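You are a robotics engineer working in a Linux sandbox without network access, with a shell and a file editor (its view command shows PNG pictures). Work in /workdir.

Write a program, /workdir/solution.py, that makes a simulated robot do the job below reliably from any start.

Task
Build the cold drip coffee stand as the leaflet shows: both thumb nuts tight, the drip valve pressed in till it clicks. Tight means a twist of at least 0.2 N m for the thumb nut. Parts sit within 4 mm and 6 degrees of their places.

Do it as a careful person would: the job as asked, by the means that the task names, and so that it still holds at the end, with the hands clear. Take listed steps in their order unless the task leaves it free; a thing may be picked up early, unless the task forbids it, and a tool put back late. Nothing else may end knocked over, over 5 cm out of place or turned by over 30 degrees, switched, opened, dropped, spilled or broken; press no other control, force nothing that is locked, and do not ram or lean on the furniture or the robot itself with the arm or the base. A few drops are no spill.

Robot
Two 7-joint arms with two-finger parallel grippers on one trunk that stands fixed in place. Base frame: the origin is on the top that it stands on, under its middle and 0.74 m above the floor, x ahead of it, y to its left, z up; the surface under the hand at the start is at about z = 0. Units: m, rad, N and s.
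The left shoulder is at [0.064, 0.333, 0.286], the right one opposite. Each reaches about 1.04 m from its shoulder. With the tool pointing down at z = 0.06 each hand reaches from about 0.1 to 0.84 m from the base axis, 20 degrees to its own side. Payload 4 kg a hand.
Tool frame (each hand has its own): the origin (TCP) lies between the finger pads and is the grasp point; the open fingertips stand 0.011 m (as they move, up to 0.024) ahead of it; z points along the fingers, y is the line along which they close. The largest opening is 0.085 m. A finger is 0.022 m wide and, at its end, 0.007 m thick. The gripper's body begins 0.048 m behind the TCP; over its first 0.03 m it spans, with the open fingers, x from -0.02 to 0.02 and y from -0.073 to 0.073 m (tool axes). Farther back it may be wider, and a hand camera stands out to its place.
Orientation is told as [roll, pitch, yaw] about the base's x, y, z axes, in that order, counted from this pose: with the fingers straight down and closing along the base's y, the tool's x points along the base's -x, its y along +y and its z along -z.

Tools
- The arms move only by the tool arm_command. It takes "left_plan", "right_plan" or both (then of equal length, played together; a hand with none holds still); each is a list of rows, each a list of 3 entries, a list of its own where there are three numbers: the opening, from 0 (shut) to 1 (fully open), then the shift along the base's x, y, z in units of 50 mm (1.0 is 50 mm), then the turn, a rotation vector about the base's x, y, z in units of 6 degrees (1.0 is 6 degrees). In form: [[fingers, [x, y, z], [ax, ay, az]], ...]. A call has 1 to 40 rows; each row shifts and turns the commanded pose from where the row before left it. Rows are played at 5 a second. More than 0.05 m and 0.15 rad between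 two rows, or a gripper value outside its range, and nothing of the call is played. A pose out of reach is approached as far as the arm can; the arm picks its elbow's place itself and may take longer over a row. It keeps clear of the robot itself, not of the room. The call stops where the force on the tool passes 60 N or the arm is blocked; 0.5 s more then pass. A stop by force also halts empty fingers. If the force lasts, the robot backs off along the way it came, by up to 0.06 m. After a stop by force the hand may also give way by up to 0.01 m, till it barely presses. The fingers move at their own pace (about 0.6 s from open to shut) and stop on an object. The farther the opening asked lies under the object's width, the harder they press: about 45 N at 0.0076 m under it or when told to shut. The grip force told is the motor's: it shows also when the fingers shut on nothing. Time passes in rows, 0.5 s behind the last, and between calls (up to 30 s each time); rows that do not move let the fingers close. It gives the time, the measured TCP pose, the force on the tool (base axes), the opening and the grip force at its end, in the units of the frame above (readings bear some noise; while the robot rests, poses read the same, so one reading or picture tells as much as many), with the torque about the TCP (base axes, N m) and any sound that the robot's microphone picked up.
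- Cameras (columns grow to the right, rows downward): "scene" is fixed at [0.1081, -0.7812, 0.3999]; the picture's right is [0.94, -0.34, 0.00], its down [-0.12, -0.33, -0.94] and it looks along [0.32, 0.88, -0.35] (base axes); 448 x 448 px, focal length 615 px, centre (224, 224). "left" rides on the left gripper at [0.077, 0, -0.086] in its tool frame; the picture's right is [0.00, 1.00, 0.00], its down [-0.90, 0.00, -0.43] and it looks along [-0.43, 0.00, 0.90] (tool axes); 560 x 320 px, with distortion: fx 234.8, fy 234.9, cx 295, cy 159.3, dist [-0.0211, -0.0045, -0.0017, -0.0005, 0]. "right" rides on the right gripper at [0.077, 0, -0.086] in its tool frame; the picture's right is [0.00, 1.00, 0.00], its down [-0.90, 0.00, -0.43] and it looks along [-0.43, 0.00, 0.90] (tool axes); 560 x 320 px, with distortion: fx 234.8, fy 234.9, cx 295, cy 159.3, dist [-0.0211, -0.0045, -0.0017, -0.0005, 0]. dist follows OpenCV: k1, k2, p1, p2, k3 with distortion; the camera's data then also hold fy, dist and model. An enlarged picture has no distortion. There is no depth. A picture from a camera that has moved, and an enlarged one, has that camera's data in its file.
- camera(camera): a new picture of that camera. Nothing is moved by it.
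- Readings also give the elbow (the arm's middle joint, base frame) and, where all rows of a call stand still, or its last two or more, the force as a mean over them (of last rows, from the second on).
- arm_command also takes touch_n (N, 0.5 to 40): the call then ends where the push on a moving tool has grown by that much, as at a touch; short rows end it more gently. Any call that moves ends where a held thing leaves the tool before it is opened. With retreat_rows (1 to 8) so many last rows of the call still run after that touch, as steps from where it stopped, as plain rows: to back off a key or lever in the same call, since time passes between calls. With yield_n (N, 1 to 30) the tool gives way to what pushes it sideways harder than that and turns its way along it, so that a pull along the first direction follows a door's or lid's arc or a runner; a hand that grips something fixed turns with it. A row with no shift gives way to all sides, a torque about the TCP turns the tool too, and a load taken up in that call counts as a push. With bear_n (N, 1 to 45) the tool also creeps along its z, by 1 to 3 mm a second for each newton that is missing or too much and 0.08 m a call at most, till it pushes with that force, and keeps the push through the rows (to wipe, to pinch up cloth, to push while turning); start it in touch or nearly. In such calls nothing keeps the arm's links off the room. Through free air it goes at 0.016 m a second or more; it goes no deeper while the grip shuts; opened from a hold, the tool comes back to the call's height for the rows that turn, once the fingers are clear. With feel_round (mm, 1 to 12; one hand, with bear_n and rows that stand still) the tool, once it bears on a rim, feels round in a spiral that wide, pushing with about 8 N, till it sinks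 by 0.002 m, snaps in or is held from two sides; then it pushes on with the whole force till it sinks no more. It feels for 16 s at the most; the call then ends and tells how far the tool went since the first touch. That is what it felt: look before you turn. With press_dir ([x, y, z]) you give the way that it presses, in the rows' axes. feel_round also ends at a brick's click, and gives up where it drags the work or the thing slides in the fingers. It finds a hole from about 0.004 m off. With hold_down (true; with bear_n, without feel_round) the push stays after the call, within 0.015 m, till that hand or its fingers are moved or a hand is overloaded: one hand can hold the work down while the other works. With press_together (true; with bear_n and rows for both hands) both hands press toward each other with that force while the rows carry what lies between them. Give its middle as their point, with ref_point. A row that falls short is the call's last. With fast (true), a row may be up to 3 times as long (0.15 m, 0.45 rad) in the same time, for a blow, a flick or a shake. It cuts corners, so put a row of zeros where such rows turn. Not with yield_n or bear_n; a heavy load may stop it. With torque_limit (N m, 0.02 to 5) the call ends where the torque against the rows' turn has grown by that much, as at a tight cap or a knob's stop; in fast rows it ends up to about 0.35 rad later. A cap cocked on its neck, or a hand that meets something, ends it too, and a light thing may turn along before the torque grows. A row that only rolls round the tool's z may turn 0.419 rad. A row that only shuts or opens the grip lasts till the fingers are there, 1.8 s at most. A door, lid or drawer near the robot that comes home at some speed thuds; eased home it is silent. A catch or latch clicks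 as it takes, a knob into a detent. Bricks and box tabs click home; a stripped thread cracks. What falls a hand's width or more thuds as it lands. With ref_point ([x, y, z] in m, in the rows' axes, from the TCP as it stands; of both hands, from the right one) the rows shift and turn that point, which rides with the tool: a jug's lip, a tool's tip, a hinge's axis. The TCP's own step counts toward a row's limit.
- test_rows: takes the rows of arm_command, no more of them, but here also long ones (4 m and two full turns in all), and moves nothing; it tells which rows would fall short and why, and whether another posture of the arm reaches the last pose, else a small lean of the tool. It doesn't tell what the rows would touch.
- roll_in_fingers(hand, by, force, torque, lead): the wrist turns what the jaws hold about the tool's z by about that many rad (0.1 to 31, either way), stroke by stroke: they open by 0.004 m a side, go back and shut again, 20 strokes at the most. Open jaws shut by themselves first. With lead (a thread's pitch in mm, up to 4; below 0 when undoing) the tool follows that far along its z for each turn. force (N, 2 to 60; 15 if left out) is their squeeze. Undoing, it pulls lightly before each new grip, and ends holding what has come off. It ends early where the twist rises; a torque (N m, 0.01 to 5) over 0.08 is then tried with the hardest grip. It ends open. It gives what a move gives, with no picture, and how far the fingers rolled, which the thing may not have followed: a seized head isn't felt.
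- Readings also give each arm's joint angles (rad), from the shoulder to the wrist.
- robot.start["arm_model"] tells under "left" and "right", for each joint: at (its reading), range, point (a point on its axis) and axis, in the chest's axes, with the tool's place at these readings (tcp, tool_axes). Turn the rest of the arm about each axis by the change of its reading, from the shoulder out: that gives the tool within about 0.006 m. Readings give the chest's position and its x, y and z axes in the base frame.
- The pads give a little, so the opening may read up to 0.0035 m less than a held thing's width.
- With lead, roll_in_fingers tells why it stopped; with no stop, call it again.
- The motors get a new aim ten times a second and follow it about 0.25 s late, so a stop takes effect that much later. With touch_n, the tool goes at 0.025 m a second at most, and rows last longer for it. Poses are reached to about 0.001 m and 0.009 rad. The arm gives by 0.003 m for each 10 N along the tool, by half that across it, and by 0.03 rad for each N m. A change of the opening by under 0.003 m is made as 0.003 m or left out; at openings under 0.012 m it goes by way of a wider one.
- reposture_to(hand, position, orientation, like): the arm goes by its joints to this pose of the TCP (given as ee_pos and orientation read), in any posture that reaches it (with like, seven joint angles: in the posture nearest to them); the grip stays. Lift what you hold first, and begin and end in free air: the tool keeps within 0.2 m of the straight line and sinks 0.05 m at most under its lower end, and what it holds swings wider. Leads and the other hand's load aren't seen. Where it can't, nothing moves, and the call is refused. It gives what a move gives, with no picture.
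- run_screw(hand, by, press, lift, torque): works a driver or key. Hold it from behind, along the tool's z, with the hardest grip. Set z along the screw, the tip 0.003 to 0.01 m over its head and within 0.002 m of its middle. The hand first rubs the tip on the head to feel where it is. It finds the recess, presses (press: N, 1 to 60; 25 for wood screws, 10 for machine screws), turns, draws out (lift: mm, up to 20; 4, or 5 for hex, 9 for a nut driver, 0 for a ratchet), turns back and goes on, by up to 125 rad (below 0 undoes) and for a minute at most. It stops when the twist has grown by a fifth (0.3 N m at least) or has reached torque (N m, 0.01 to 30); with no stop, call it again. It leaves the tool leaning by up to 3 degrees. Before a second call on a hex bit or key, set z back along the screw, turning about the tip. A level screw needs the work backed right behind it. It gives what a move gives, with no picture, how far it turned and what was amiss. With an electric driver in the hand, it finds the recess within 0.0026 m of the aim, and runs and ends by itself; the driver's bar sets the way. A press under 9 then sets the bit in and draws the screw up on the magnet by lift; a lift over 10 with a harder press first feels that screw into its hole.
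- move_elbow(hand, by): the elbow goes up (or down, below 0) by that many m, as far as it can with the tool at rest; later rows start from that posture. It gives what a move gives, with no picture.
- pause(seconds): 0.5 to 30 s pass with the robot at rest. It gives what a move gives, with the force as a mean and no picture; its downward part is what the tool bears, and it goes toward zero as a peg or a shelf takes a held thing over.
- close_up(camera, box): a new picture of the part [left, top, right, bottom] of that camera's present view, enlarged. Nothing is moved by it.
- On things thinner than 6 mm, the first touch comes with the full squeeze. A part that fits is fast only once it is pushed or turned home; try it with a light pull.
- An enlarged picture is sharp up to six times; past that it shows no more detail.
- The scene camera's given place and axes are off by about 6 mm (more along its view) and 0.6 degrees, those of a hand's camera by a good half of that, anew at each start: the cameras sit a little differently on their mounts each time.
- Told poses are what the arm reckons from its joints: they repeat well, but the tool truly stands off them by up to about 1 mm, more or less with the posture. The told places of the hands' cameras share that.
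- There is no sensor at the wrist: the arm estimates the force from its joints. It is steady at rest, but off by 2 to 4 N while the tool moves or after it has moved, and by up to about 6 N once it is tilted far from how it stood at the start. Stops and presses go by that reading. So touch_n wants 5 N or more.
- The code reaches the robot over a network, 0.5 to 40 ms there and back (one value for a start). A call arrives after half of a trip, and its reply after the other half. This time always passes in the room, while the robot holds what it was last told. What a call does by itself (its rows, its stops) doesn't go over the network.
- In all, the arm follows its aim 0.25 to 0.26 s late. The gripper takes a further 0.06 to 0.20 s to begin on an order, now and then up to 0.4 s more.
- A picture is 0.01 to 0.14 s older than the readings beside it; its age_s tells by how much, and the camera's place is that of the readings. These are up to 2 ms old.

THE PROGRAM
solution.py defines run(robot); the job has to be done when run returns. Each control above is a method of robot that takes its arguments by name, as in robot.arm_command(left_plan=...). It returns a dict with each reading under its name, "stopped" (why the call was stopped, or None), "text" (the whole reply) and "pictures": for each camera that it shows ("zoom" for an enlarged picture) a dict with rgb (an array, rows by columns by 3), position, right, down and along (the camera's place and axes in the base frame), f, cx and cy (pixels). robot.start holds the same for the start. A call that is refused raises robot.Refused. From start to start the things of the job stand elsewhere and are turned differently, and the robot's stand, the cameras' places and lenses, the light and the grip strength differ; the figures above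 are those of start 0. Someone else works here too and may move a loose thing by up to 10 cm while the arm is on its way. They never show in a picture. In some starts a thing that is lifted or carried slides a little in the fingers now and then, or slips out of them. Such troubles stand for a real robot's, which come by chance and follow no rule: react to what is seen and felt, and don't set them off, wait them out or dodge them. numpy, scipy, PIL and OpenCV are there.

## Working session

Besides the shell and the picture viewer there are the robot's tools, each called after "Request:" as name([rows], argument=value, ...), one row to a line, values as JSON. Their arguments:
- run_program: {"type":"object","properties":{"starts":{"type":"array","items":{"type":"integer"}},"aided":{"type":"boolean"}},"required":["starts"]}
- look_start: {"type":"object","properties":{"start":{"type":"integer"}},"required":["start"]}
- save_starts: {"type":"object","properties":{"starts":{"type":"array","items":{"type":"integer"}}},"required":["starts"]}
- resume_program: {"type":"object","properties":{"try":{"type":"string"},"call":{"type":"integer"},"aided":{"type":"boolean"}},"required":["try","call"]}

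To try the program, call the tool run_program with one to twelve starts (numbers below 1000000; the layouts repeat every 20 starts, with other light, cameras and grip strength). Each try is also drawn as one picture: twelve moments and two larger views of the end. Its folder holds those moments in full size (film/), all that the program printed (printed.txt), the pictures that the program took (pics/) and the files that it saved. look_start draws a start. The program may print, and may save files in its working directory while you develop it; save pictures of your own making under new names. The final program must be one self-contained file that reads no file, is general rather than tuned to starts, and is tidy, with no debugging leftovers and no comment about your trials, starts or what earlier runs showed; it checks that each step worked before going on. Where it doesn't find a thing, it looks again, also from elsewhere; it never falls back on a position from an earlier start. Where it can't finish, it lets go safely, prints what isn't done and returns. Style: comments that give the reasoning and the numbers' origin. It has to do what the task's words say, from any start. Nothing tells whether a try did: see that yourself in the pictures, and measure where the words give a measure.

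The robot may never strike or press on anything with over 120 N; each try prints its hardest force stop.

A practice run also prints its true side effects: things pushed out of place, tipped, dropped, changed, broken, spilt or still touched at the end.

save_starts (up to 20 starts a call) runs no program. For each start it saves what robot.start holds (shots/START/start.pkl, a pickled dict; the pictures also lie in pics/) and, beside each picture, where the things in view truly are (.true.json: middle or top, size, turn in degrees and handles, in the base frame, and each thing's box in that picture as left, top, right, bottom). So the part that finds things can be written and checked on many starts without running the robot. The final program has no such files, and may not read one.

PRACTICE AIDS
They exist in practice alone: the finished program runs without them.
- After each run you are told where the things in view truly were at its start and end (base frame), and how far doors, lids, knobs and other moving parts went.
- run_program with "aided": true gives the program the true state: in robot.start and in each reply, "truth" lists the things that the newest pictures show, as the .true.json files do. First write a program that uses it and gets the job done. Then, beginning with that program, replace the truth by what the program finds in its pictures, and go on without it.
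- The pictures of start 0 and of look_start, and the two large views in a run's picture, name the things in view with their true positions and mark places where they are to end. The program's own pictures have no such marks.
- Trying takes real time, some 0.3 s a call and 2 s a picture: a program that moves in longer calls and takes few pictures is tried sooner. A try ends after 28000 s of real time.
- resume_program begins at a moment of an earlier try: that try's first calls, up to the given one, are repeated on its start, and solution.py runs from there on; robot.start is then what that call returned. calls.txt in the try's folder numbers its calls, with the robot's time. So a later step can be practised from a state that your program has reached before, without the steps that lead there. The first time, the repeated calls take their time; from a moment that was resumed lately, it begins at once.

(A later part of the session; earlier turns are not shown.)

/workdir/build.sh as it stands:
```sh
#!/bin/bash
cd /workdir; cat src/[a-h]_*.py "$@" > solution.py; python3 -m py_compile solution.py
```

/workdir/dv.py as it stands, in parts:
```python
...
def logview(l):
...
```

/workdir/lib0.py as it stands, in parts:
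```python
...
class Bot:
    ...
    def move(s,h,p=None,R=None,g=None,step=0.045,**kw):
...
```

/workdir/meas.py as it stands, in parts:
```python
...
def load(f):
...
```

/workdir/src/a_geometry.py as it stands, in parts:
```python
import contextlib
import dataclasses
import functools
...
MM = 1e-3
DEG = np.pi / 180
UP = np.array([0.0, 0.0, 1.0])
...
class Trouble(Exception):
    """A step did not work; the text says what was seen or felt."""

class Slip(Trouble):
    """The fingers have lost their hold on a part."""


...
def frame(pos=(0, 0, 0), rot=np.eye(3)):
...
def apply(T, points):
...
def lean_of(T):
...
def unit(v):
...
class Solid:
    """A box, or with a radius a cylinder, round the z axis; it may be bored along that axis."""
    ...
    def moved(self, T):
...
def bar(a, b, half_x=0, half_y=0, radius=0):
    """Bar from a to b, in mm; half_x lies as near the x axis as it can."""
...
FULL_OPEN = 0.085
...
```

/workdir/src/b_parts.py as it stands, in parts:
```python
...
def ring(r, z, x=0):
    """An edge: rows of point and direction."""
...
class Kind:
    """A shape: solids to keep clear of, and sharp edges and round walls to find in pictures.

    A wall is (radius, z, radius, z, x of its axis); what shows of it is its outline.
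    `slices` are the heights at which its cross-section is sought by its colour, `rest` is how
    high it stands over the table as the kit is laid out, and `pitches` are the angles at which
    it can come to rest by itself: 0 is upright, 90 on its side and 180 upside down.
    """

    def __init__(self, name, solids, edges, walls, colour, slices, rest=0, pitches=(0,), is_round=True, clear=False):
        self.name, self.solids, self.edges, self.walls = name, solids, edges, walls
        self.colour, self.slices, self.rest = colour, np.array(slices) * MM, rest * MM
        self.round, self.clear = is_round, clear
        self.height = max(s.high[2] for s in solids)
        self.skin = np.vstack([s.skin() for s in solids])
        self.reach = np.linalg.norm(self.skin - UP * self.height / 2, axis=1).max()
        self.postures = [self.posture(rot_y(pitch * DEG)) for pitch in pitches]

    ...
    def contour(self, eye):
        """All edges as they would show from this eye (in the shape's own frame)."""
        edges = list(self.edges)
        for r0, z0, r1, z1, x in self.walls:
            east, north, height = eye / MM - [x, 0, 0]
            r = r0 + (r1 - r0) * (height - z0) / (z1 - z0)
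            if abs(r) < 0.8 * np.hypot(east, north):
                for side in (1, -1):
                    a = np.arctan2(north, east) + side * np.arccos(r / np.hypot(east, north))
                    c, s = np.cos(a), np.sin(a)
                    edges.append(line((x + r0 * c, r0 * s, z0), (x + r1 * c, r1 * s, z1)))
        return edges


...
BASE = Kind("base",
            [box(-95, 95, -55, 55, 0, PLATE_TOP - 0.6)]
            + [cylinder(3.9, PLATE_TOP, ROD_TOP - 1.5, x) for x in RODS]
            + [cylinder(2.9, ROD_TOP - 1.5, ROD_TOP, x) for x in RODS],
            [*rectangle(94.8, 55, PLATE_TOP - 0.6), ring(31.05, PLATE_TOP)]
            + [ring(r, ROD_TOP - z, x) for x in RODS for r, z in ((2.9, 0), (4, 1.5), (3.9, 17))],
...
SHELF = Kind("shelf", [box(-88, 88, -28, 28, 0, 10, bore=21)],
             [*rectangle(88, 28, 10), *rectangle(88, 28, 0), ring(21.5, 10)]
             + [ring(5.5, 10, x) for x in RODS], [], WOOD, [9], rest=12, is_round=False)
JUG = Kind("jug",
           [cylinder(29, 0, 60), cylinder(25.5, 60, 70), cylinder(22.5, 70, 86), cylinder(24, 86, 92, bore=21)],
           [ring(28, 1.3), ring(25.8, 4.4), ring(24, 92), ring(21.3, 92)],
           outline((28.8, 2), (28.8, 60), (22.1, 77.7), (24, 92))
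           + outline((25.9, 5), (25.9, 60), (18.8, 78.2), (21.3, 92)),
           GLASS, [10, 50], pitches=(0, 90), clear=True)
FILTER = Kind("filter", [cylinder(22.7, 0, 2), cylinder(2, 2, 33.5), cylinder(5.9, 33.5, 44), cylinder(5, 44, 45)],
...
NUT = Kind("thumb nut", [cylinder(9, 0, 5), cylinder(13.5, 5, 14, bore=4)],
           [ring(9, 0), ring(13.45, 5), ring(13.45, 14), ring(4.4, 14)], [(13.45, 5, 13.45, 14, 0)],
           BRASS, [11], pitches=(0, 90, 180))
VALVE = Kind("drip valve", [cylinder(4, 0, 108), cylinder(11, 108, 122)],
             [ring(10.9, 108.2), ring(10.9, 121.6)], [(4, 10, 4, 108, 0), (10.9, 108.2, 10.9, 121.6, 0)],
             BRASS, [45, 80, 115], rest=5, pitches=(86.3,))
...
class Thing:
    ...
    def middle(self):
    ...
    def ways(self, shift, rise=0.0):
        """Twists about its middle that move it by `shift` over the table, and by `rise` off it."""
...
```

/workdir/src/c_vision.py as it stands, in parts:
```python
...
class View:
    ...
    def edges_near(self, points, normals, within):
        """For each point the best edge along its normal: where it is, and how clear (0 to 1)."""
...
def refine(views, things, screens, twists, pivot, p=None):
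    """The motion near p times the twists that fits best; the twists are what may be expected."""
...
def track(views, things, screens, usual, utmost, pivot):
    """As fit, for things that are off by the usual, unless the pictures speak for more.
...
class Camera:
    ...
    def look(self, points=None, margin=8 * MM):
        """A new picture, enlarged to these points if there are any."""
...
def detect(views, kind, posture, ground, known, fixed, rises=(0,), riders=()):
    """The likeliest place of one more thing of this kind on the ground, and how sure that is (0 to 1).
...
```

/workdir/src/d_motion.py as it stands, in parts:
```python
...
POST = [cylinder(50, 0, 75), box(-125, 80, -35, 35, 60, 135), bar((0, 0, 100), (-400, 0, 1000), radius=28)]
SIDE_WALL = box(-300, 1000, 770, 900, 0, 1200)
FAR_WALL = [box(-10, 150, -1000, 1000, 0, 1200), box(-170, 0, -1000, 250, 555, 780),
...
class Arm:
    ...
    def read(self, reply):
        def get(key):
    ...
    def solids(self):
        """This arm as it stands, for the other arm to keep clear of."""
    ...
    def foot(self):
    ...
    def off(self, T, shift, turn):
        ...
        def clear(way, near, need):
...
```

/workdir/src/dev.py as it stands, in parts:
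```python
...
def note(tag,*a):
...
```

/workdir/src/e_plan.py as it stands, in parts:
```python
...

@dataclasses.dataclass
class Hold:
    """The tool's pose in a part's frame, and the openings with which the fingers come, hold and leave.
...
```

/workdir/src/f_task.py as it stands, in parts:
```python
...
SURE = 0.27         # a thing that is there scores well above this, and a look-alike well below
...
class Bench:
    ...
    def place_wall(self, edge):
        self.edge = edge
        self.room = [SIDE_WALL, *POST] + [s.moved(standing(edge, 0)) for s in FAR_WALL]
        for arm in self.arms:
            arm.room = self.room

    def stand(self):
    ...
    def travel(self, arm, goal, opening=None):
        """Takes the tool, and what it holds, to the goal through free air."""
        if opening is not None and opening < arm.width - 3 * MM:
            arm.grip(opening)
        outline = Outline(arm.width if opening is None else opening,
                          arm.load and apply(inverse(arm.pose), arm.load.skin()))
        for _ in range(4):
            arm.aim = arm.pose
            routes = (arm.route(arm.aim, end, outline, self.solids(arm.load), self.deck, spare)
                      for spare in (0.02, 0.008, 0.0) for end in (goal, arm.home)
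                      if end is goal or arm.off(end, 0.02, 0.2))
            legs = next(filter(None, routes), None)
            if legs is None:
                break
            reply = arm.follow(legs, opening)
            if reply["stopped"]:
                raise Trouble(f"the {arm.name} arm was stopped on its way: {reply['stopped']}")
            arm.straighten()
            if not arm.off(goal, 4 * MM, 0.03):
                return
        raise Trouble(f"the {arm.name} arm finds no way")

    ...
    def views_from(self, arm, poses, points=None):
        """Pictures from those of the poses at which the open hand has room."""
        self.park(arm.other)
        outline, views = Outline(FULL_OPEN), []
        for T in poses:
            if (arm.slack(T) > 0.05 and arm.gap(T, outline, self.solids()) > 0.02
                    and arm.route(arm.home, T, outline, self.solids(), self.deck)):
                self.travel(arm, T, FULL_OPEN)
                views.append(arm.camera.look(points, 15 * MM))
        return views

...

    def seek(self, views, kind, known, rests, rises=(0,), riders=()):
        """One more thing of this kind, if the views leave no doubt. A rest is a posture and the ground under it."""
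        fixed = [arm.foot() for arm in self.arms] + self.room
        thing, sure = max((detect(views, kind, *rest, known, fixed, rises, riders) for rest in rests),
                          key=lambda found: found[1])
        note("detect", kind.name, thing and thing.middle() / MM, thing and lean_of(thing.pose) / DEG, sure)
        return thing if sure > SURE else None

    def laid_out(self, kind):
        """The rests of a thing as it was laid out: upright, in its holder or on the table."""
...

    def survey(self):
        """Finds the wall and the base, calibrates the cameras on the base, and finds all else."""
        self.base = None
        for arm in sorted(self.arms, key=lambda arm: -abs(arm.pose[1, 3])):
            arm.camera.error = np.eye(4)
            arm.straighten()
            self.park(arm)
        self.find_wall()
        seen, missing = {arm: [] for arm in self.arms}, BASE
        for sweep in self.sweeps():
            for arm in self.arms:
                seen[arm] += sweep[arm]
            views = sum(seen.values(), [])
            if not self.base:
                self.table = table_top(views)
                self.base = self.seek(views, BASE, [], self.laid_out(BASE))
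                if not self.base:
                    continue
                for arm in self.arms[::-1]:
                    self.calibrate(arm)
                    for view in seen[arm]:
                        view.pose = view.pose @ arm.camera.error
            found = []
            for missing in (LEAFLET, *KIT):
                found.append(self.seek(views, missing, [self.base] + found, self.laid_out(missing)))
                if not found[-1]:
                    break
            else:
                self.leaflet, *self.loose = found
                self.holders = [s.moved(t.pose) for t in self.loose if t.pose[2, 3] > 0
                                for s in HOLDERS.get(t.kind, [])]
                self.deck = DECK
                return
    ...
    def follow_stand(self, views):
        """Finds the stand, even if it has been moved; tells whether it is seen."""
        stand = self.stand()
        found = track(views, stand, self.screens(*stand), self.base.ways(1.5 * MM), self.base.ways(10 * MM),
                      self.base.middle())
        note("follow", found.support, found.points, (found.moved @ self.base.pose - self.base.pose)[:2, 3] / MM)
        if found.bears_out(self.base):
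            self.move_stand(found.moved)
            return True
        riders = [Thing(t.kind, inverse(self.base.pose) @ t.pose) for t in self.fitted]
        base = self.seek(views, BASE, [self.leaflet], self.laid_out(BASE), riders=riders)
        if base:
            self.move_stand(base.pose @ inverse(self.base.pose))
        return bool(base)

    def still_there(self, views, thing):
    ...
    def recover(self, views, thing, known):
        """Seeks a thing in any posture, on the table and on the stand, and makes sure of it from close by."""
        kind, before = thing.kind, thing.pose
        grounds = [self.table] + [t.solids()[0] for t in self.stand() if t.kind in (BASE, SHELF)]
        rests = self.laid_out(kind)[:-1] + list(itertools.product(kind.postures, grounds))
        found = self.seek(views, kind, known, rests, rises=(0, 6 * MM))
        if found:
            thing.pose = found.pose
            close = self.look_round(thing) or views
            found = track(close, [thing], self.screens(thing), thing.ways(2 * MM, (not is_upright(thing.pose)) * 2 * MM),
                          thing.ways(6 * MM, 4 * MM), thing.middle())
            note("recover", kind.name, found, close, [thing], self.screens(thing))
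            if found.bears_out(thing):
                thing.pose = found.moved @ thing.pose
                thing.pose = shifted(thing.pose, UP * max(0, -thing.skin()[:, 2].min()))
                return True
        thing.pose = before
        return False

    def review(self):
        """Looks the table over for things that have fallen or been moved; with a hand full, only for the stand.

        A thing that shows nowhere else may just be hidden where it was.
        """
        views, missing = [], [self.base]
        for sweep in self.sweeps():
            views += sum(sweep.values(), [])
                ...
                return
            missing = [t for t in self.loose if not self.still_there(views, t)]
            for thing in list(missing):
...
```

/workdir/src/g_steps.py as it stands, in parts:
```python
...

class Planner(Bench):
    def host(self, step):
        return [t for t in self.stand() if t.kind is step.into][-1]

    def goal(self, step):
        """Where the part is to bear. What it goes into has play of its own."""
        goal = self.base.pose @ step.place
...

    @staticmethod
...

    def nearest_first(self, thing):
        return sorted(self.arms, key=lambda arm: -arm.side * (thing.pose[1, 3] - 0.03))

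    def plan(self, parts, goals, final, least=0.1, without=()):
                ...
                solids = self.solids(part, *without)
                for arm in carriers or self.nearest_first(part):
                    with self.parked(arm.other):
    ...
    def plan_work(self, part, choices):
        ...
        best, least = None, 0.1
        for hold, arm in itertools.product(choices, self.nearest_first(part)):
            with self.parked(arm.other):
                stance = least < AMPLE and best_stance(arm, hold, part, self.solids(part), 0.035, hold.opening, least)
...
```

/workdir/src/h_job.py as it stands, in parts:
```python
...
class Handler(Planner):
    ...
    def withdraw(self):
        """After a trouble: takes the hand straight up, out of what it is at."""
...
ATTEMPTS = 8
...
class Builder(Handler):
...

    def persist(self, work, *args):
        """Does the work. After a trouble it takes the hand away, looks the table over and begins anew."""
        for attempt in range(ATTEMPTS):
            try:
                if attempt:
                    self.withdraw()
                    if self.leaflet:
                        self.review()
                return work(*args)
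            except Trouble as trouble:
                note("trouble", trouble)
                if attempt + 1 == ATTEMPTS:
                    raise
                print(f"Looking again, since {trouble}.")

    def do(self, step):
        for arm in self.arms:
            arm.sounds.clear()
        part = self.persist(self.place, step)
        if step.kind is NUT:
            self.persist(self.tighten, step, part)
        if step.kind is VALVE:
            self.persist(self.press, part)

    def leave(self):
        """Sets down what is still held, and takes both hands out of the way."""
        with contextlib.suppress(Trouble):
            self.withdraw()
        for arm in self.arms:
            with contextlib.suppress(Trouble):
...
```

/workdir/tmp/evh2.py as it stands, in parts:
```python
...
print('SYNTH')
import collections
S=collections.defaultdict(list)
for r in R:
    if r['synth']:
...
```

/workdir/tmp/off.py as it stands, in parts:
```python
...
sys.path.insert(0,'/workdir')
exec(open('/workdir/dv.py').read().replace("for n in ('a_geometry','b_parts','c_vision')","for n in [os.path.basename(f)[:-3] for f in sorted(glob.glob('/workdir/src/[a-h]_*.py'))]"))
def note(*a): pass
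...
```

```bash
cd /workdir && grep "detect drip" runs/031_start5*/notes.txt; grep -A3 "STEP drip" runs/031_start5[2-5]/notes.txt | grep "locate" ; python3 - <<'EOF'
import pickle,numpy as np
TL=pickle.load(open('/workdir/runs/031_start56/truths.pkl','rb'))
last=None
for c,t,tr in TL:
    for x in tr:
        if 'valve' in x['name'] and x['name']!='valve holder':
            k=(tuple(np.round(x['centre'],4)),x['tilt'])
            if k!=last: print(c,x); last=k
st=pickle.load(open('/workdir/runs/031_start56/state14.pkl','rb')); print(st['loose'])
EOF
```

```text
runs/031_start52/notes.txt:  detect drip valve [433.73 -30.32  66.  ] 0.00 0.57
runs/031_start53/notes.txt:  detect drip valve [495.04  48.01  66.  ] 0.00 0.61
runs/031_start54/notes.txt:  detect drip valve [ 329.1  -155.55   66.  ] 0.00 0.48
runs/031_start55/notes.txt:  detect drip valve [ 490.27 -125.62   66.  ] 0.00 0.51
runs/031_start56/notes.txt:  detect drip valve [ 428.92 -241.6    61.  ] 0.00 0.62
runs/031_start55/notes.txt-  #198 locate drip valve: sup 0.60 n 113 shift [-0.62  0.47  0.  ] turn [0. 0. 0.] 
1 {'name': 'drip valve', 'centre': [0.426, -0.239, 0.066], 'size': [0.022, 0.022, 0.122], 'yaw': -127.0, 'tilt': 1, 'foot_top_z': [0.005, 0.127]}
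[('drip valve', array([[ 1.        ,  0.        ,  0.        ,  0.42880997],
       [ 0.        ,  1.        ,  0.        , -0.24180481],
       [ 0.        ,  0.        ,  1.        ,  0.        ],
       [ 0.        ,  0.        ,  0.        ,  1.        ]]))]
```

View /workdir/runs/031_start56/v196.jpg

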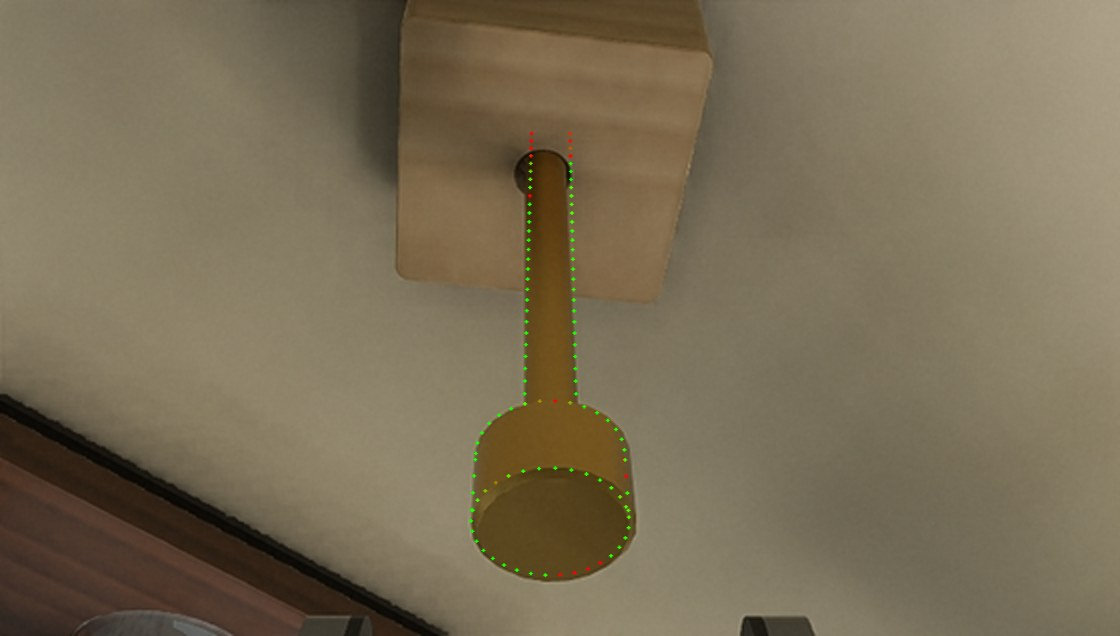

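```bash
cd /workdir && grep -h -o "the [a-z ]* is not where it was\|the [a-z ]* has been moved\|the [a-z ]* has slipped[a-z ]*" runs/0[23]*/printed.txt | sort | uniq -c | sort -rn; grep -B3 -A14 "trouble" runs/031_start53/notes.txt | grep -v "posture\|repost\|elbow\|settle" | cut -c1-160 | head -n 60; grep -h "inspect" runs/031_start5[2-6]/notes.txt | awk '{n=$3; if($4!="sup") n=n" "$4; for(i=1;i<=NF;i++) if($i=="sup") s=$(i+1); a[n]=a[n]" "s} END{for(k in a) print k,a[k]}' | cut -c1-420
```

```text
      8 the drip valve is not where it was
      3 the jug is not where it was
      2 the long sleeve is not where it was
      2 the long sleeve has slipped from the fingers
      2 the grounds cup is not where it was
      1 the jug has slipped out of the fingers
      1 the drip valve has slipped from the fingers
      1 the cup lid has slipped from the fingers
  lower 110.85 False [  -0.61    0.85 -110.55] [ 2.1 -0.1 -1.3]
  #28 locate jug: sup 0.25 n 279 shift [ 1.05 -0.14  0.  ] turn [0. 0. 0.] 
[153] trouble the jug is not where it was
--
  lower 110.95 False [   0.54   -0.35 -110.75] [ 1.7  0.1 -0.4]
  #30 locate jug: sup 0.36 n 279 shift [-5.28  1.13  0.  ] turn [0. 0. 0.] 
[186] trouble the jug is not where it was
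water tank:  0.65 0.64 0.62 0.65 0.69
stand:  0.74 0.76 0.66 0.76
thumb nut:  0.84 0.83 0.81 0.78 0.83 0.78 0.86 0.88 0.85
cup lid:  0.77 0.83 0.76 0.74
stand+:  0.75 0.77 0.73 0.73 0.73 0.75 0.75 0.75 0.75 0.76 0.76 0.75 0.77 0.75 0.75 0.77 0.72 0.71 0.75 0.74 0.79 0.74 0.72 0.71 0.72 0.75 0.75 0.74 0.75 0.80 0.70 0.79 0.72 0.71 0.72 0.69 0.67 0.72 0.71 0.75 0.74 0.74 0.74 0.67 0.66 0.75 0.66 0.75 0.74 0.75 0.75 0.78 0.76 0.75 0.73 0.77 0.73 0.78 0.80 0.74 0.79 0.74 0.75 0.75
filter:  0.78 0.76 0.77 0.79 0.82
tank lid:  0.83 0.75 0.74 0.80
grounds cup:  0.63 0.65 0.66 0.66
jug:  0.57 0.51 0.52 0.45 0.53
drip valve:  0.79 0.81 0.82 0.82
long sleeve:  0.84 0.80 0.83 0.79 0.72 0.78 0.66 0.87 0.80
short sleeve:  0.78 0.82 0.80 0.82 0.78 0.79 0.72 0.84 0.82
shelf:  0.79 0.80 0.74 0.77 0.80 0.76 0.77 0.78 0.78 0.79
```

```bash
cd /workdir && sed -n '/== state 2/,/== state 3/p' runs/031_start53/notes.txt | grep -v "posture\|repost\|elbow\|settle" | cut -c1-160; python3 mont.py 2 0.5 runs/031_start53/v02[789].jpg runs/031_start53/v030.jpg runs/031_start53/v031.jpg runs/031_start53/v032.jpg;  sed -n '/== state 4/,/== state 5/p' runs/031_start56/notes.txt | grep -v "posture\|repost\|elbow\|settle" | cut -c1-160 | head -n 40
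```

```text
== state 2 at call 141
[141] STEP jug True right -50.00 0.86
  #27 locate jug: sup 0.42 n 255 shift [ 1.1 -0.4  0. ] turn [0. 0. 0.] 
  lower 110.85 False [  -0.61    0.85 -110.55] [ 2.1 -0.1 -1.3]
  #28 locate jug: sup 0.25 n 279 shift [ 1.05 -0.14  0.  ] turn [0. 0. 0.] 
[153] trouble the jug is not where it was
  follow 0.81 1351 [-0.55  0.2 ]
  there shelf 0.78 812
  there shelf 0.80 700
  there short sleeve 0.90 183
  there short sleeve 0.88 163
  there water tank 0.69 525
  there grounds cup 0.72 406
  there thumb nut 0.81 167
  there thumb nut 0.80 339
  there drip valve 0.74 363
  there cup lid 0.88 253
  there tank lid 0.77 319
  there filter 0.64 446
  there jug 0.54 738
[178] STEP jug True right -50.00 0.86
  #29 locate jug: sup 0.45 n 255 shift [1.09 0.03 0.  ] turn [0. 0. 0.] 
  lower 110.95 False [   0.54   -0.35 -110.75] [ 1.7  0.1 -0.4]
  #30 locate jug: sup 0.36 n 279 shift [-5.28  1.13  0.  ] turn [0. 0. 0.] 
[186] trouble the jug is not where it was
  follow 0.81 1358 [-0.15  0.11]
  there shelf 0.80 804
  there shelf 0.79 699
  there short sleeve 0.90 183
  there short sleeve 0.89 158
  there water tank 0.70 524
  there grounds cup 0.71 405
  there thumb nut 0.82 167
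  there thumb nut 0.81 339
  there drip valve 0.73 366
  there cup lid 0.89 253
  there tank lid 0.79 324
  there filter 0.64 442
  there jug 0.55 733
[211] STEP jug True right -50.00 0.86
  #31 locate jug: sup 0.48 n 255 shift [ 1.09 -0.14  0.  ] turn [0. 0. 0.] 
  lower 111.35 False [  -0.81   -0.11 -110.45] [ 0.8 -0.5  2.2]
  #32 locate jug: sup 0.35 n 279 shift [-4.75  1.01  0.  ] turn [0. 0. 0.] 
  grip 57.20 [ 0.8 -0.9  2.1]
  #33 held jug: sup 0.39 n 279 shift [-0.28 -0.01  0.31] turn [ 0.   -0.35 -0.  ] 
  #34 held jug: sup 0.41 n 279 shift [-0.35 -0.02  0.33] turn [-0.   -0.25  0.  ] 
  #35 locate base+: sup 0.85 n 116 shift [-0.7   0.59  0.29] turn [ 0.02 -0.11 -0.1 ] 
  lower 247.90 False [   0.09   -0.26 -250.14] [0.4 1.2 0.7]
  #36 held jug: sup 0.34 n 279 shift [-0.11  0.11  0.61] turn [-0.   -0.06 -0.  ] 
  #37 locate base: sup 0.88 n 35 shift [ 0.02 -0.34  0.03] turn [-0.    0.    0.07] 
  lower 15.61 True [ 0.09 -0.07 -9.39] [0.  0.2 1.2]
  lower 6.61 True [-0.11 -0.07  0.  ] [-0.3  0.   1.6]
  seat 0.61 [-0.11 -0.03]
  #39 inspect stand+: sup 0.77 n 1048 shift [ 0.1  -0.17 -0.39] turn [0.02 0.05 0.11] views 2
  #41 inspect jug: sup 0.51 n 474 shift [-0.78  0.1  -0.15] turn [0. 0. 0.] views 2
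== state 3 at call 250
== state 4 at call 220
[220] STEP grounds cup True right 15.00 1.00
  #52 locate grounds cup: sup 0.83 n 192 shift [0.9  0.05 0.  ] turn [0. 0. 0.] 
  lower 97.27 False [  0.44   0.12 -97.58] [ 0.3 -1.5  0.3]
  #53 locate grounds cup: sup 0.02 n 208 shift [-0.11  0.07  0.  ] turn [0. 0. 0.] 
[230] trouble the grounds cup is not where it was
  follow 0.72 1736 [ 0.06 -0.54]
  there shelf 0.79 589
  there short sleeve 0.90 199
  there short sleeve 0.88 199
  there water tank 0.70 517
  there grounds cup 0.00 387
  there thumb nut 0.82 234
  there thumb nut 0.81 323
  there drip valve 0.76 195
  there cup lid 0.85 269
  there tank lid 0.78 421
  there filter 0.70 303
  detect grounds cup [ 405.82 -436.14   34.  ] 0.00 0.53
  #54 recover grounds cup: sup 0.70 n 426 shift [-0.93  1.04  0.  ] turn [0. 0. 0.] views 2
[264] STEP grounds cup True right 0.00 1.00
  #56 locate grounds cup: sup 0.86 n 190 shift [ 0.3  -0.54  0.  ] turn [0. 0. 0.] 
  lower 93.61 False [ -0.28  -0.33 -93.64] [-0.5  0.5  0.8]
  #57 locate grounds cup: sup 0.77 n 190 shift [-0.06 -0.22  0.  ] turn [0. 0. 0.] 
  grip 54.80 [-0.3  0.3  1.1]
  #58 held grounds cup: sup 0.77 n 148 shift [ 0.09 -0.34 -0.18] turn [ 0.   -0.05  0.  ] 
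  #59 held grounds cup: sup 0.79 n 148 shift [ 0.01 -0.25 -0.08] turn [ 0.   -0.06  0.  ] 
  #60 locate base+: sup 0.78 n 502 shift [ 0.96 -0.07 -0.23] turn [-0.06 -0.03  0.16] 
  #61 locate shelf: sup 0.84 n 122 shift [-0.02 -0.02 -0.44] turn [ 0.    0.01 -0.08] 
  lower 116.52 False [   0.7    -0.09 -117.9 ] [-0.6 -1.4  0.4]
  #62 held grounds cup: sup 0.74 n 147 shift [ 0.22 -0.43 -0.31] turn [-0.   -0.11 -0.  ] 
  #63 locate shelf: sup 0.79 n 99 shift [-0.17 -0.43 -0.56] turn [-0.03  0.02 -0.13] 
  lower 25.99 True [  0.06  -0.22 -19.81] [-1.  -1.8  0.5]
  lower 6.19 True [ 0.76 -0.12 -0.1 ] [-0.8 -1.4  0.3]
  seat 0.09 [ 0.76 -0.12]
  #65 inspect stand+: sup 0.73 n 1248 shift [ 0.66 -0.27  0.32] turn [ 0.1  -0.    0.04] views 2
  #67 inspect grounds cup: sup 0.66 n 324 shift [-0.05 -0.26  0.17] turn [0. 0. 0.] views 2
== state 5 at call 304
```

View /workdir/tmp/m.png

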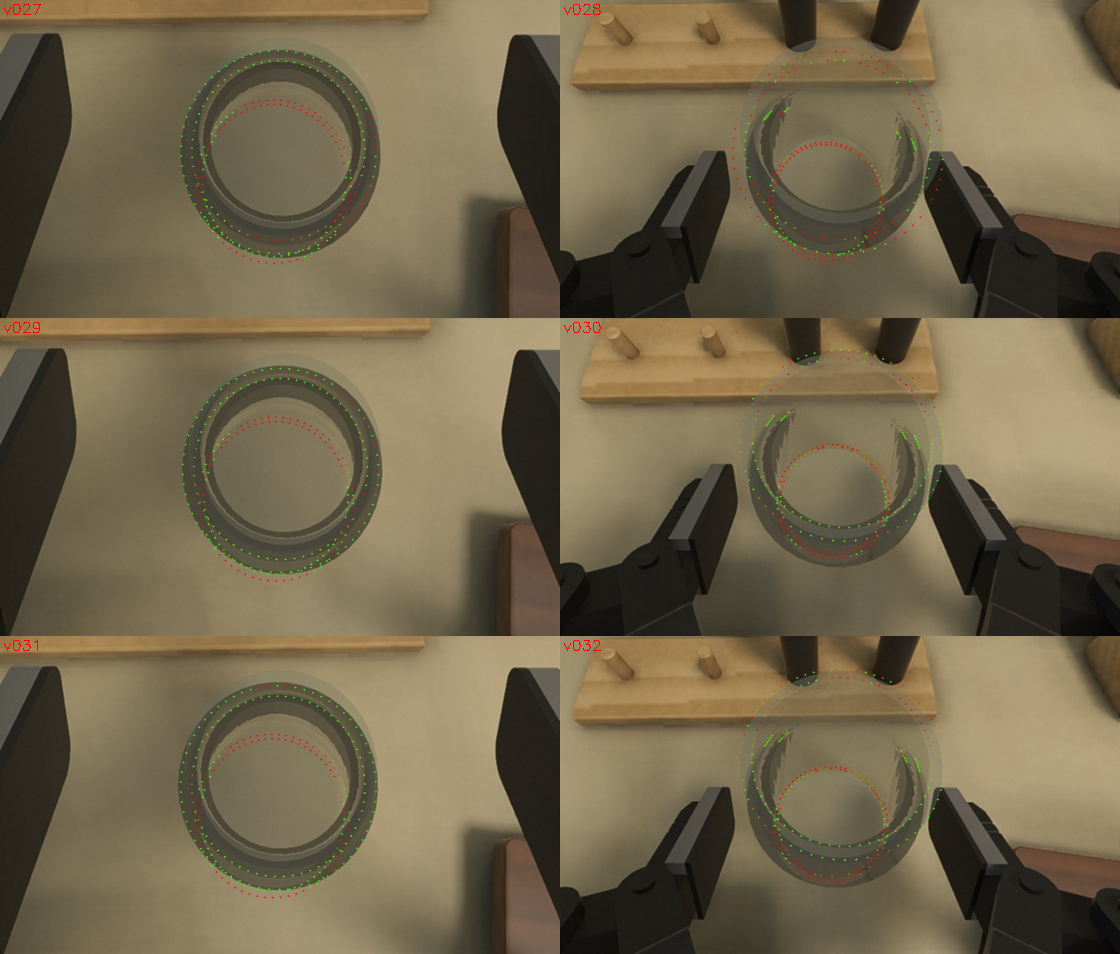

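```bash
cd /workdir && grep -n "def load_log" -A22 dv.py | head -60; cat > tmp/t_jug.py <<'EOF'
exec(open('/workdir/tmp/off.py').read())
data=[]
for run in sorted(glob.glob('/workdir/runs/03[01]*')+glob.glob('/workdir/runs/029*')):
    if not os.path.exists(run+'/log.pkl'): continue
    for e in pickle.load(open(run+'/log.pkl','rb')):
        if e['things'][0][0]=='jug' and e['tag']!='shot' and e['truth'].get('last'):
            t=[x for x in e['truth']['last'] if x['name']=='coffee jug']
            if t: data.append((os.path.basename(run),e,t[0]))
pickle.dump(data,open('/workdir/tmp/jugs.pkl','wb')); print(len(data))
EOF
python3 tmp/t_jug.py
```

```text
74:def load_log(run): return {l['n']:l for l in pickle.load(open(glob.glob(f'/workdir/runs/{run}*/log.pkl')[0],'rb'))}
75-def logview(l):
76-    v=l['view']; return View(v,v['pose'],[Solid(*s) for s in v['robot']])
77-def logthings(l,moved=False): return [Thing(KK[n],(l['moved'] if moved else np.eye(4))@p) for n,p in l['things']]
78-def over(view,edges,pose,k=4,centre=None,half=(70,60),gain=1.0,col=(0,0,255)):
79-    """edges: list of edge arrays in the frame pose"""
80-    P=apply(pose,np.vstack(edges)[:,:3]); uv=view.project(P)
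81-    c=uv.mean(0) if centre is None else view.project(np.array(centre)[None])[0]
82-    M=np.array([[k,0,k*(half[0]-c[0])],[0,k,k*(half[1]-c[1])]],float)
83-    im=cv2.warpAffine(np.clip(view.rgb[...,::-1]*gain,0,255).astype(np.uint8),M,(2*half[0]*k,2*half[1]*k),flags=cv2.INTER_CUBIC)
84-    for p in uv@M[:,:2].T+M[:,2]: cv2.circle(im,tuple(np.round(p*16).astype(int)),22,col,-1,cv2.LINE_AA,4)
85-    return im
86-
87-def measure(make,q0,prior,obs,pose_sd=(0.4,0.4,0.4),rounds=3,within=1.0,solids=None):
88-    """make(q)->(edges,walls); obs: list of (view,pose,screens)"""
89-    q=np.array(q0,float); n=len(q); poses=[o[1] for o in obs]
90-    def K(q):
91-        k=Kind.__new__(Kind); k.edges,k.walls=make(q); k.solids=solids or []; k.see_through=not solids; return k
92-    def pts(q,v,P):
93-        rows=K(q).contour(apply(inverse(P),v.pose[:3,3])); return rows
94-    off=np.zeros((len(obs),3))
95-    for it in range(rounds):
96-        A=[];b=[];sup=[]
85
```

```bash
cd /workdir && cat > tmp/t_jug2.py <<'EOF'
exec(open('/workdir/tmp/off.py').read())
data=pickle.load(open('/workdir/tmp/jugs.pkl','rb'))
base_edges=list(JUG.edges); walls=list(JUG.walls)
extra=[ring(28.8,60),ring(25.9,60),ring(22.1,77.7),ring(18.8,78.2)]
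JUG.edges=base_edges+extra
print('run n tag angle | 28,1 25.8,4 24,92 21,92 | 28.8,60 25.9,60 22,78 19,78 | walls')
rows=[]
for run,e,t in data:
    if t['tilt']>3: continue
    v=logview(e); c=np.array(t['centre']); th=Thing(JUG,frame(c-UP*0.046)); scr=[Solid(*s) for s in e['screens']]
    f=refine([v],[th],scr,np.eye(6)[:3]*0.7*MM,th.middle()); th.pose=f.moved@th.pose
    pts,nr,ed=v.contour([th],scr)
    if len(pts)<50: continue
    _,cl=v.edges_near(pts,nr,0.5*MM)
    ang=np.arccos(unit(v.pose[:3,3]-c)[2])/DEG
    r=[cl[ed==k].mean() if (ed==k).any() else np.nan for k in range(8)]+[cl[ed>=8].mean() if (ed>=8).any() else np.nan]
    rows.append([ang,np.linalg.norm(v.pose[:3,3]-c)]+r)
rows=np.array(rows); np.set_printoptions(precision=2,suppress=True,linewidth=200)
for lo,hi in ((0,15),(15,25),(25,35),(35,45),(45,55),(55,90)):
    m=(rows[:,0]>=lo)&(rows[:,0]<hi)
    if m.any(): print(lo,hi,m.sum(),np.nanmean(rows[m],0))
EOF
python3 tmp/t_jug2.py 2>&1 | grep -v Warn
```

```text
  if m.any(): print(lo,hi,m.sum(),np.nanmean(rows[m],0))
run n tag angle | 28,1 25.8,4 24,92 21,92 | 28.8,60 25.9,60 22,78 19,78 | walls
0 15 15 [10.45  0.15  0.2   0.44  0.46  0.53  0.69  0.45  0.53  0.6   0.6 ]
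15 25 4 [22.1   0.24  0.29  0.5   0.49  0.55  0.39  0.25  0.2   0.47  0.59]
25 35 1 [25.07  0.33   nan   nan  0.59  0.6   0.35  0.16  0.31  0.5   0.51]
35 45 23 [39.4   0.19  0.36  0.4   0.55  0.5   0.28  0.25  0.3   0.27  0.63]
45 55 7 [47.34  0.17  0.14  0.11  0.58  0.47  0.35  0.27  0.22  0.19  0.76]
55 90 27 [88.38  0.12  0.33  0.47   nan   nan  0.14  0.15  0.15  0.13  0.71]
```

```bash
cd /workdir && cat > tmp/t_jug3.py <<'EOF'
exec(open('/workdir/tmp/off.py').read())
data=pickle.load(open('/workdir/tmp/jugs.pkl','rb'))
old=Kind.contour
def new(self,eye,mode):
    edges=old(self,eye)
    if self.clear:
        for r0,z0,r1,z1,x in self.walls:
            east,north,height=eye/MM
            r=r0+(r1-r0)*(height-z0)/(z1-z0)
            if abs(r)>=0.8*np.hypot(east,north) and r1<r0: edges+=[ring(r0,z0),ring(r1,z1)] if mode==1 else [ring(r0,z0)] if r0>27 else [ring(r1,z1)]
    return edges
rng=np.random.default_rng(0)
for run,e,t in data:
    v=logview(e); c=np.array(t['centre']); ang=np.arccos(unit(v.pose[:3,3]-c)[2])/DEG
    if t['tilt']>3 or ang>30: continue
    scr=[Solid(*s) for s in e['screens']]; txt=f'{run} {e["n"]} {ang:.0f}'
    offs=[np.r_[rng.normal(0,1.5*MM,2),0] for _ in range(3)]
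    for mode in (0,1,2):
        Kind.contour=old if mode==0 else (lambda s,eye,m=mode:new(s,eye,m))
        txt+=' |'
        for o in offs:
            th=Thing(JUG,frame(c-UP*0.046+o)); f=track([v],[th],scr,th.ways(1.5*MM),th.ways(10*MM),th.middle())
            txt+=f' {np.linalg.norm(apply(f.moved,th.middle())-c)/MM:.1f}({f.support:.2f})'
    print(txt)
EOF
python3 tmp/t_jug3.py 2>&1 | grep -v Warn
```

```text
030_start41 21 21 | 0.2(0.43) 0.2(0.42) 0.3(0.43) | 0.2(0.43) 0.2(0.42) 0.3(0.43) | 0.2(0.43) 0.2(0.42) 0.3(0.43)
030_start42 21 21 | 0.6(0.49) 0.5(0.51) 0.4(0.52) | 0.6(0.49) 0.5(0.51) 0.4(0.52) | 0.6(0.49) 0.5(0.51) 0.4(0.52)
030_start43 21 22 | 1.5(0.53) 1.0(0.55) 1.0(0.55) | 1.5(0.53) 1.0(0.55) 1.0(0.55) | 1.5(0.53) 1.0(0.55) 1.0(0.55)
031_start52 27 6 | 1.0(0.49) 1.1(0.48) 0.7(0.49) | 0.6(0.58) 0.6(0.58) 0.6(0.58) | 0.6(0.59) 0.6(0.59) 0.4(0.58)
031_start52 28 10 | 1.3(0.41) 2.3(0.33) 1.3(0.41) | 1.3(0.41) 2.3(0.33) 1.3(0.41) | 1.3(0.41) 2.3(0.33) 1.3(0.41)
031_start52 29 10 | 1.8(0.34) 0.7(0.42) 1.3(0.39) | 1.8(0.34) 0.7(0.42) 1.3(0.39) | 1.8(0.34) 0.7(0.42) 1.3(0.39)
031_start52 30 11 | 0.8(0.47) 1.7(0.36) 1.3(0.40) | 0.8(0.47) 1.7(0.36) 1.3(0.40) | 0.8(0.47) 1.7(0.36) 1.3(0.40)
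031_start52 32 10 | 1.1(0.48) 0.6(0.45) 0.7(0.47) | 1.1(0.48) 0.6(0.45) 3.4(0.32) | 1.1(0.48) 0.6(0.45) 0.7(0.47)
031_start52 35 10 | 1.2(0.56) 0.8(0.60) 1.4(0.52) | 1.2(0.56) 0.8(0.60) 2.7(0.41) | 1.2(0.56) 0.8(0.60) 1.4(0.52)
031_start53 27 7 | 0.1(0.46) 0.4(0.47) 2.3(0.39) | 0.1(0.60) 0.3(0.59) 0.1(0.60) | 0.7(0.56) 0.2(0.59) 0.2(0.58)
031_start53 28 14 | 1.6(0.29) 1.8(0.30) 1.2(0.31) | 1.6(0.29) 1.8(0.30) 1.2(0.31) | 1.6(0.29) 1.8(0.30) 1.2(0.31)
031_start53 29 7 | 0.6(0.46) 0.2(0.47) 0.7(0.42) | 0.1(0.61) 0.1(0.60) 0.1(0.61) | 0.1(0.59) 0.1(0.59) 0.1(0.60)
031_start53 30 13 | 1.6(0.34) 3.4(0.27) 2.2(0.31) | 1.6(0.34) 3.4(0.27) 2.2(0.31) | 1.6(0.34) 3.4(0.27) 2.2(0.31)
031_start53 31 6 | 0.0(0.47) 0.9(0.41) 0.4(0.49) | 0.2(0.61) 0.2(0.61) 0.2(0.61) | 0.2(0.60) 0.2(0.60) 0.2(0.60)
031_start53 32 13 | 2.2(0.32) 1.7(0.31) 2.4(0.32) | 2.2(0.32) 1.7(0.31) 2.4(0.32) | 2.2(0.32) 1.7(0.31) 2.4(0.32)
031_start53 33 13 | 2.4(0.33) 1.3(0.40) 2.1(0.33) | 2.4(0.33) 1.3(0.40) 2.1(0.33) | 2.4(0.33) 1.3(0.40) 2.1(0.33)
031_start53 34 14 | 0.8(0.39) 2.1(0.33) 1.0(0.39) | 0.8(0.39) 2.1(0.33) 1.0(0.39) | 0.8(0.39) 2.1(0.33) 1.0(0.39)
031_start53 36 14 | 2.0(0.26) 0.3(0.33) 0.9(0.38) | 2.0(0.26) 0.3(0.33) 0.9(0.38) | 2.0(0.26) 0.3(0.33) 0.9(0.38)
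031_start54 33 25 | 2.6(0.54) 0.3(0.55) 0.5(0.54) | 2.6(0.54) 0.3(0.55) 0.5(0.54) | 2.6(0.54) 0.3(0.55) 0.5(0.54)
031_start54 34 25 | 2.5(0.51) 2.2(0.49) 2.0(0.49) | 2.5(0.51) 2.2(0.49) 2.0(0.49) | 2.5(0.51) 2.2(0.49) 2.0(0.49)
```

```bash
cd /workdir && python3 - <<'EOF'
s=open('tmp/t_jug3.py').read()
a=s.index("    if self.clear:"); b=s.index("    return edges")
s=s[:a]+'''    if self.clear and np.hypot(*eye[:2])<0.36*(eye[2]-0.046):
        edges+=[ring(28.8,60),ring(25.9,60),ring(22.1,77.7),ring(18.8,78.2)] if mode==1 else [ring(28.8,60),ring(18.8,78.2)]
'''+s[b:]
s=s.replace("ang>30","ang>20").replace("rng.normal(0,1.5*MM,2)","rng.normal(0,2.5*MM,2)")
open('tmp/t_jug3.py','w').write(s)
EOF
python3 tmp/t_jug3.py 2>&1 | grep -v Warn
```

```text
031_start52 27 6 | 0.8(0.50) 2.0(0.41) 1.2(0.48) | 0.6(0.58) 0.6(0.58) 0.7(0.58) | 0.6(0.59) 0.7(0.57) 0.6(0.59)
031_start52 28 10 | 1.3(0.41) 1.3(0.42) 1.3(0.41) | 1.1(0.47) 1.0(0.48) 1.1(0.46) | 1.1(0.46) 1.0(0.47) 1.1(0.46)
031_start52 29 10 | 1.2(0.39) 2.2(0.34) 1.8(0.33) | 0.9(0.49) 0.9(0.48) 0.9(0.49) | 0.9(0.47) 1.0(0.47) 0.9(0.47)
031_start52 30 11 | 0.8(0.45) 3.4(0.32) 0.9(0.45) | 1.0(0.47) 3.1(0.36) 0.9(0.47) | 0.8(0.50) 1.0(0.46) 0.7(0.50)
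031_start52 32 10 | 1.2(0.48) 2.0(0.40) 1.7(0.40) | 1.1(0.50) 2.3(0.41) 0.7(0.48) | 0.8(0.51) 2.0(0.41) 0.6(0.49)
031_start52 35 10 | 0.8(0.62) 0.7(0.61) 0.9(0.55) | 0.4(0.57) 0.7(0.55) 0.8(0.53) | 0.3(0.62) 0.3(0.62) 0.8(0.56)
031_start53 27 7 | 1.1(0.40) 0.2(0.46) 5.2(0.36) | 0.4(0.60) 0.1(0.60) 0.1(0.60) | 0.3(0.59) 0.2(0.59) 0.2(0.59)
031_start53 28 14 | 3.9(0.24) 1.0(0.33) 0.9(0.30) | 0.2(0.46) 0.2(0.45) 0.6(0.45) | 0.2(0.46) 0.2(0.44) 0.8(0.45)
031_start53 29 7 | 0.6(0.48) 0.3(0.47) 0.2(0.47) | 0.1(0.60) 0.1(0.60) 0.1(0.61) | 0.1(0.59) 0.1(0.59) 0.7(0.54)
031_start53 30 13 | 1.6(0.33) 1.1(0.35) 2.0(0.31) | 0.8(0.47) 1.0(0.42) 0.6(0.48) | 1.0(0.43) 1.0(0.42) 0.7(0.47)
031_start53 31 6 | 0.2(0.48) 5.2(0.43) 0.4(0.49) | 0.2(0.61) 0.3(0.61) 0.2(0.62) | 0.2(0.60) 0.2(0.60) 0.2(0.60)
031_start53 32 13 | 3.9(0.25) 2.8(0.32) 1.9(0.30) | 0.3(0.47) 0.5(0.46) 0.2(0.47) | 0.4(0.46) 0.2(0.48) 0.5(0.45)
031_start53 33 13 | 1.4(0.40) 0.7(0.43) 2.4(0.36) | 0.8(0.49) 0.8(0.49) 0.7(0.48) | 0.7(0.48) 0.7(0.48) 0.6(0.48)
031_start53 34 14 | 0.4(0.42) 0.9(0.37) 0.6(0.41) | 0.3(0.46) 0.4(0.44) 0.2(0.47) | 0.1(0.48) 0.3(0.45) 0.2(0.47)
031_start53 36 14 | 4.2(0.25) 3.5(0.28) 3.8(0.29) | 3.9(0.29) 0.1(0.37) 3.9(0.31) | 0.3(0.37) 0.2(0.40) 0.2(0.40)
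```

```bash
cd /workdir && cat > tmp/ed.py <<'EOF'
def sub(p,*pairs):
    p='/workdir/src/'+p+'.py'; s=open(p).read()
    for a,b in zip(pairs[::2],pairs[1::2]):
        assert s.count(a)==1,(p,s.count(a),a)
        s=s.replace(a,b)
    open(p,'w').write(s)
def between(p,a,b,new):
    p='/workdir/src/'+p+'.py'; s=open(p).read(); i=s.index(a); j=s.index(b,i) if b else len(s)
    open(p,'w').write(s[:i]+new+s[j:])
EOF
python3 - <<'EOF'
exec(open('/workdir/tmp/ed.py').read())
sub('a_geometry','import contextlib\n','import collections\nimport contextlib\n',
'''class Slip(Trouble):''','''class NoWay(Trouble):
    """An arm cannot get to a pose."""


class Slip(Trouble):''')
sub('b_parts',
'''    it can come to rest by itself: 0 is upright, 90 on its side and 180 upside down.
''','''    it can come to rest by itself: 0 is upright, 90 on its side and 180 upside down.
    A thing of glass has `through`: edges that show only to an eye within 20 degrees of its axis.
''',
'is_round=True, clear=False):','is_round=True, through=()):',
'self.round, self.clear = is_round, clear','self.round, self.through, self.clear = is_round, through, bool(through)',
'''        edges = list(self.edges)
''','''        edges = list(self.edges)
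        if unit(eye - UP * self.height / 2)[2] > np.cos(20 * DEG):
            edges += self.through
''',
'pitches=(0, 90), clear=True)','pitches=(0, 90), through=[ring(28.8, 60), ring(18.8, 78.2)])')
sub('d_motion','''SIDE_WALL =''','''POST_GUARD = bar((-65, 0, 250), (-400, 0, 1000), radius=88)     # the robot itself keeps about this far off it
SIDE_WALL =''')
sub('e_plan','@dataclasses.dataclass\n','@dataclasses.dataclass(eq=False)\n')
sub('f_task','[SIDE_WALL, *POST]','[SIDE_WALL, POST_GUARD, *POST]',
'raise Trouble(f"the {arm.name} arm finds no way")','raise NoWay(f"the {arm.name} arm finds no way")',
'''                self.travel(arm, T, FULL_OPEN)
                views.append(arm.camera.look(points, 15 * MM))
''','''                with contextlib.suppress(NoWay):
                    self.travel(arm, T, FULL_OPEN)
                    views.append(arm.camera.look(points, 15 * MM))
''',
'self.seek(views, BASE, [], self.laid_out(BASE))','self.seek(views, BASE, [])',
'[self.base] + found, self.laid_out(missing))','[self.base] + found)',
'[self.leaflet], self.laid_out(BASE), riders','[self.leaflet], riders',
'''        grounds = [self.table] + [t.solids()[0] for t in self.stand() if t.kind in (BASE, SHELF)]
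        rests = self.laid_out(kind)[:-1] + list(itertools.product(kind.postures, grounds))
        found = self.seek(views, kind, known, rests, rises=(0, 6 * MM))
''','''        found = self.seek(views, kind, known, fallen=True)
''',
'def review(self):','def review(self, suspect=None):',
'''        A thing that shows nowhere else may just be hidden where it was.
''','''        The suspect is sought anew in any case. A thing that shows nowhere else may just be hidden where it was.
''',
'if not self.still_there(views, t)]','if t is suspect or not self.still_there(views, t)]')
between('f_task','    def seek(self','    def survey(','''    def seek(self, views, kind, known, fallen=False, riders=()):
        """One more thing of this kind, if the views leave no doubt.

        It stands as it was laid out, unless it may have `fallen`: then it rests in any posture
        on the table or on the stand, or leans on something.
        """
        rests, rises = [(frame(UP * kind.rest), self.table)], [0]
        if fallen:
            grounds = [self.table] + [t.solids()[0] for t in self.stand() if t.kind in (BASE, SHELF)]
            rests, rises = rests * bool(kind.rest) + list(itertools.product(kind.postures, grounds)), [0, 6 * MM]
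        fixed = [arm.foot() for arm in self.arms] + self.room
        thing, sure = max((detect(views, kind, *rest, known, fixed, rises, riders) for rest in rests),
                          key=lambda found: found[1])
        note("detect", kind.name, thing and thing.middle() / MM, thing and lean_of(thing.pose) / DEG, sure)
        return thing if sure > SURE else None

''')
sub('g_steps','''class Planner(Bench):
''','''class Planner(Bench):
    def __init__(self, robot):
        super().__init__(robot)
        self.snags = collections.Counter()      # for each hand and hold: how often it has failed in this step

''',
'''    def nearest_first(self, thing):
        return sorted(self.arms, key=lambda arm: -arm.side * (thing.pose[1, 3] - 0.03))
''','''    def hands_for(self, thing, hold):
        """The nearer hand first, but none that has failed twice with this hold."""
        return sorted((arm for arm in self.arms if self.snags[arm, hold] < 2),
                      key=lambda arm: -arm.side * (thing.pose[1, 3] - 0.03))
''','carriers or self.nearest_first(part)','carriers or self.hands_for(part, hold)',
'''        for hold, arm in itertools.product(choices, self.nearest_first(part)):
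''','''        for hold, arm in ((hold, arm) for hold in choices for arm in self.hands_for(part, hold)):
''')
between('h_job','    def persist(','    def leave(','''    def persist(self, work, *args):
        """Does the work. After a trouble it takes the hand away, looks the table over and begins anew."""
        for attempt in range(ATTEMPTS):
            try:
                if attempt:
                    suspect = self.move and self.move.part
                    self.withdraw()
                    if self.leaflet:
                        self.review(suspect)
                return work(*args)
            except Trouble as trouble:
                note("trouble", trouble)
                if attempt + 1 == ATTEMPTS:
                    raise
                if self.move and not isinstance(trouble, Slip):
                    self.snags[self.move.arm, self.move.hold] += 1
                print(f"Looking again, since {trouble}.")

    def do(self, step):
        self.snags.clear()
        for arm in self.arms:
            arm.sounds.clear()
        part = self.persist(self.place, step)
        if step.kind is NUT:
            self.persist(self.tighten, step, part)
        if step.kind is VALVE:
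            self.persist(self.press, part)

''')
EOF
python3 tmp/t_body.py | cut -c1-50 >/dev/null; ./build.sh src/dev.py src/dev_drop.py; (python3 tmp/t_plan.py 34 37 > tmp/pa.txt 2>&1 &) ; timeout 570 python3 tmp/t_plan.py 28 29 > tmp/pb.txt 2>&1; sleep 5; cat tmp/pa.txt tmp/pb.txt | sed 's/long :/L/g; s/short:/S/g; s/shelf:/sh/g; s/groun:/cup/g; s/filte:/f/g; s/cup l:/cl/g; s/thumb:/n/g; s/water:/t/g; s/tank :/tl/g; s/drip :/v/g'
```

```text
34 31  Ll45 Ll45 jug:l50 shr0[11s] cupl0 fl0 clr0 Sl45 Sl45 shr0 nl0 thumb~:l20 nr0 tr0 tll15 vr20
37 30  Ll45 Ll45 jug:l50 shr0[10s] cupr0 fl0 clr0 Sl45 Sl45 shr0 nl0 thumb~:l20 nr0 tr0 tll0 vr20
28 54  Ll45 Ll45 jug:r50 shr0[29s] cupl0 fr0 cll0 Sl45 Sl45 shr0 nl0 thumb~:l20 nr0 tr0 tlr15 vr20
29 57  Ll45 Ll45 jug:r50[9s] shl0[34s] cupr0 fl0 clr0 Sl45 Sl45 shr0 nl0 nr0 tr0 tll0 vr20
```

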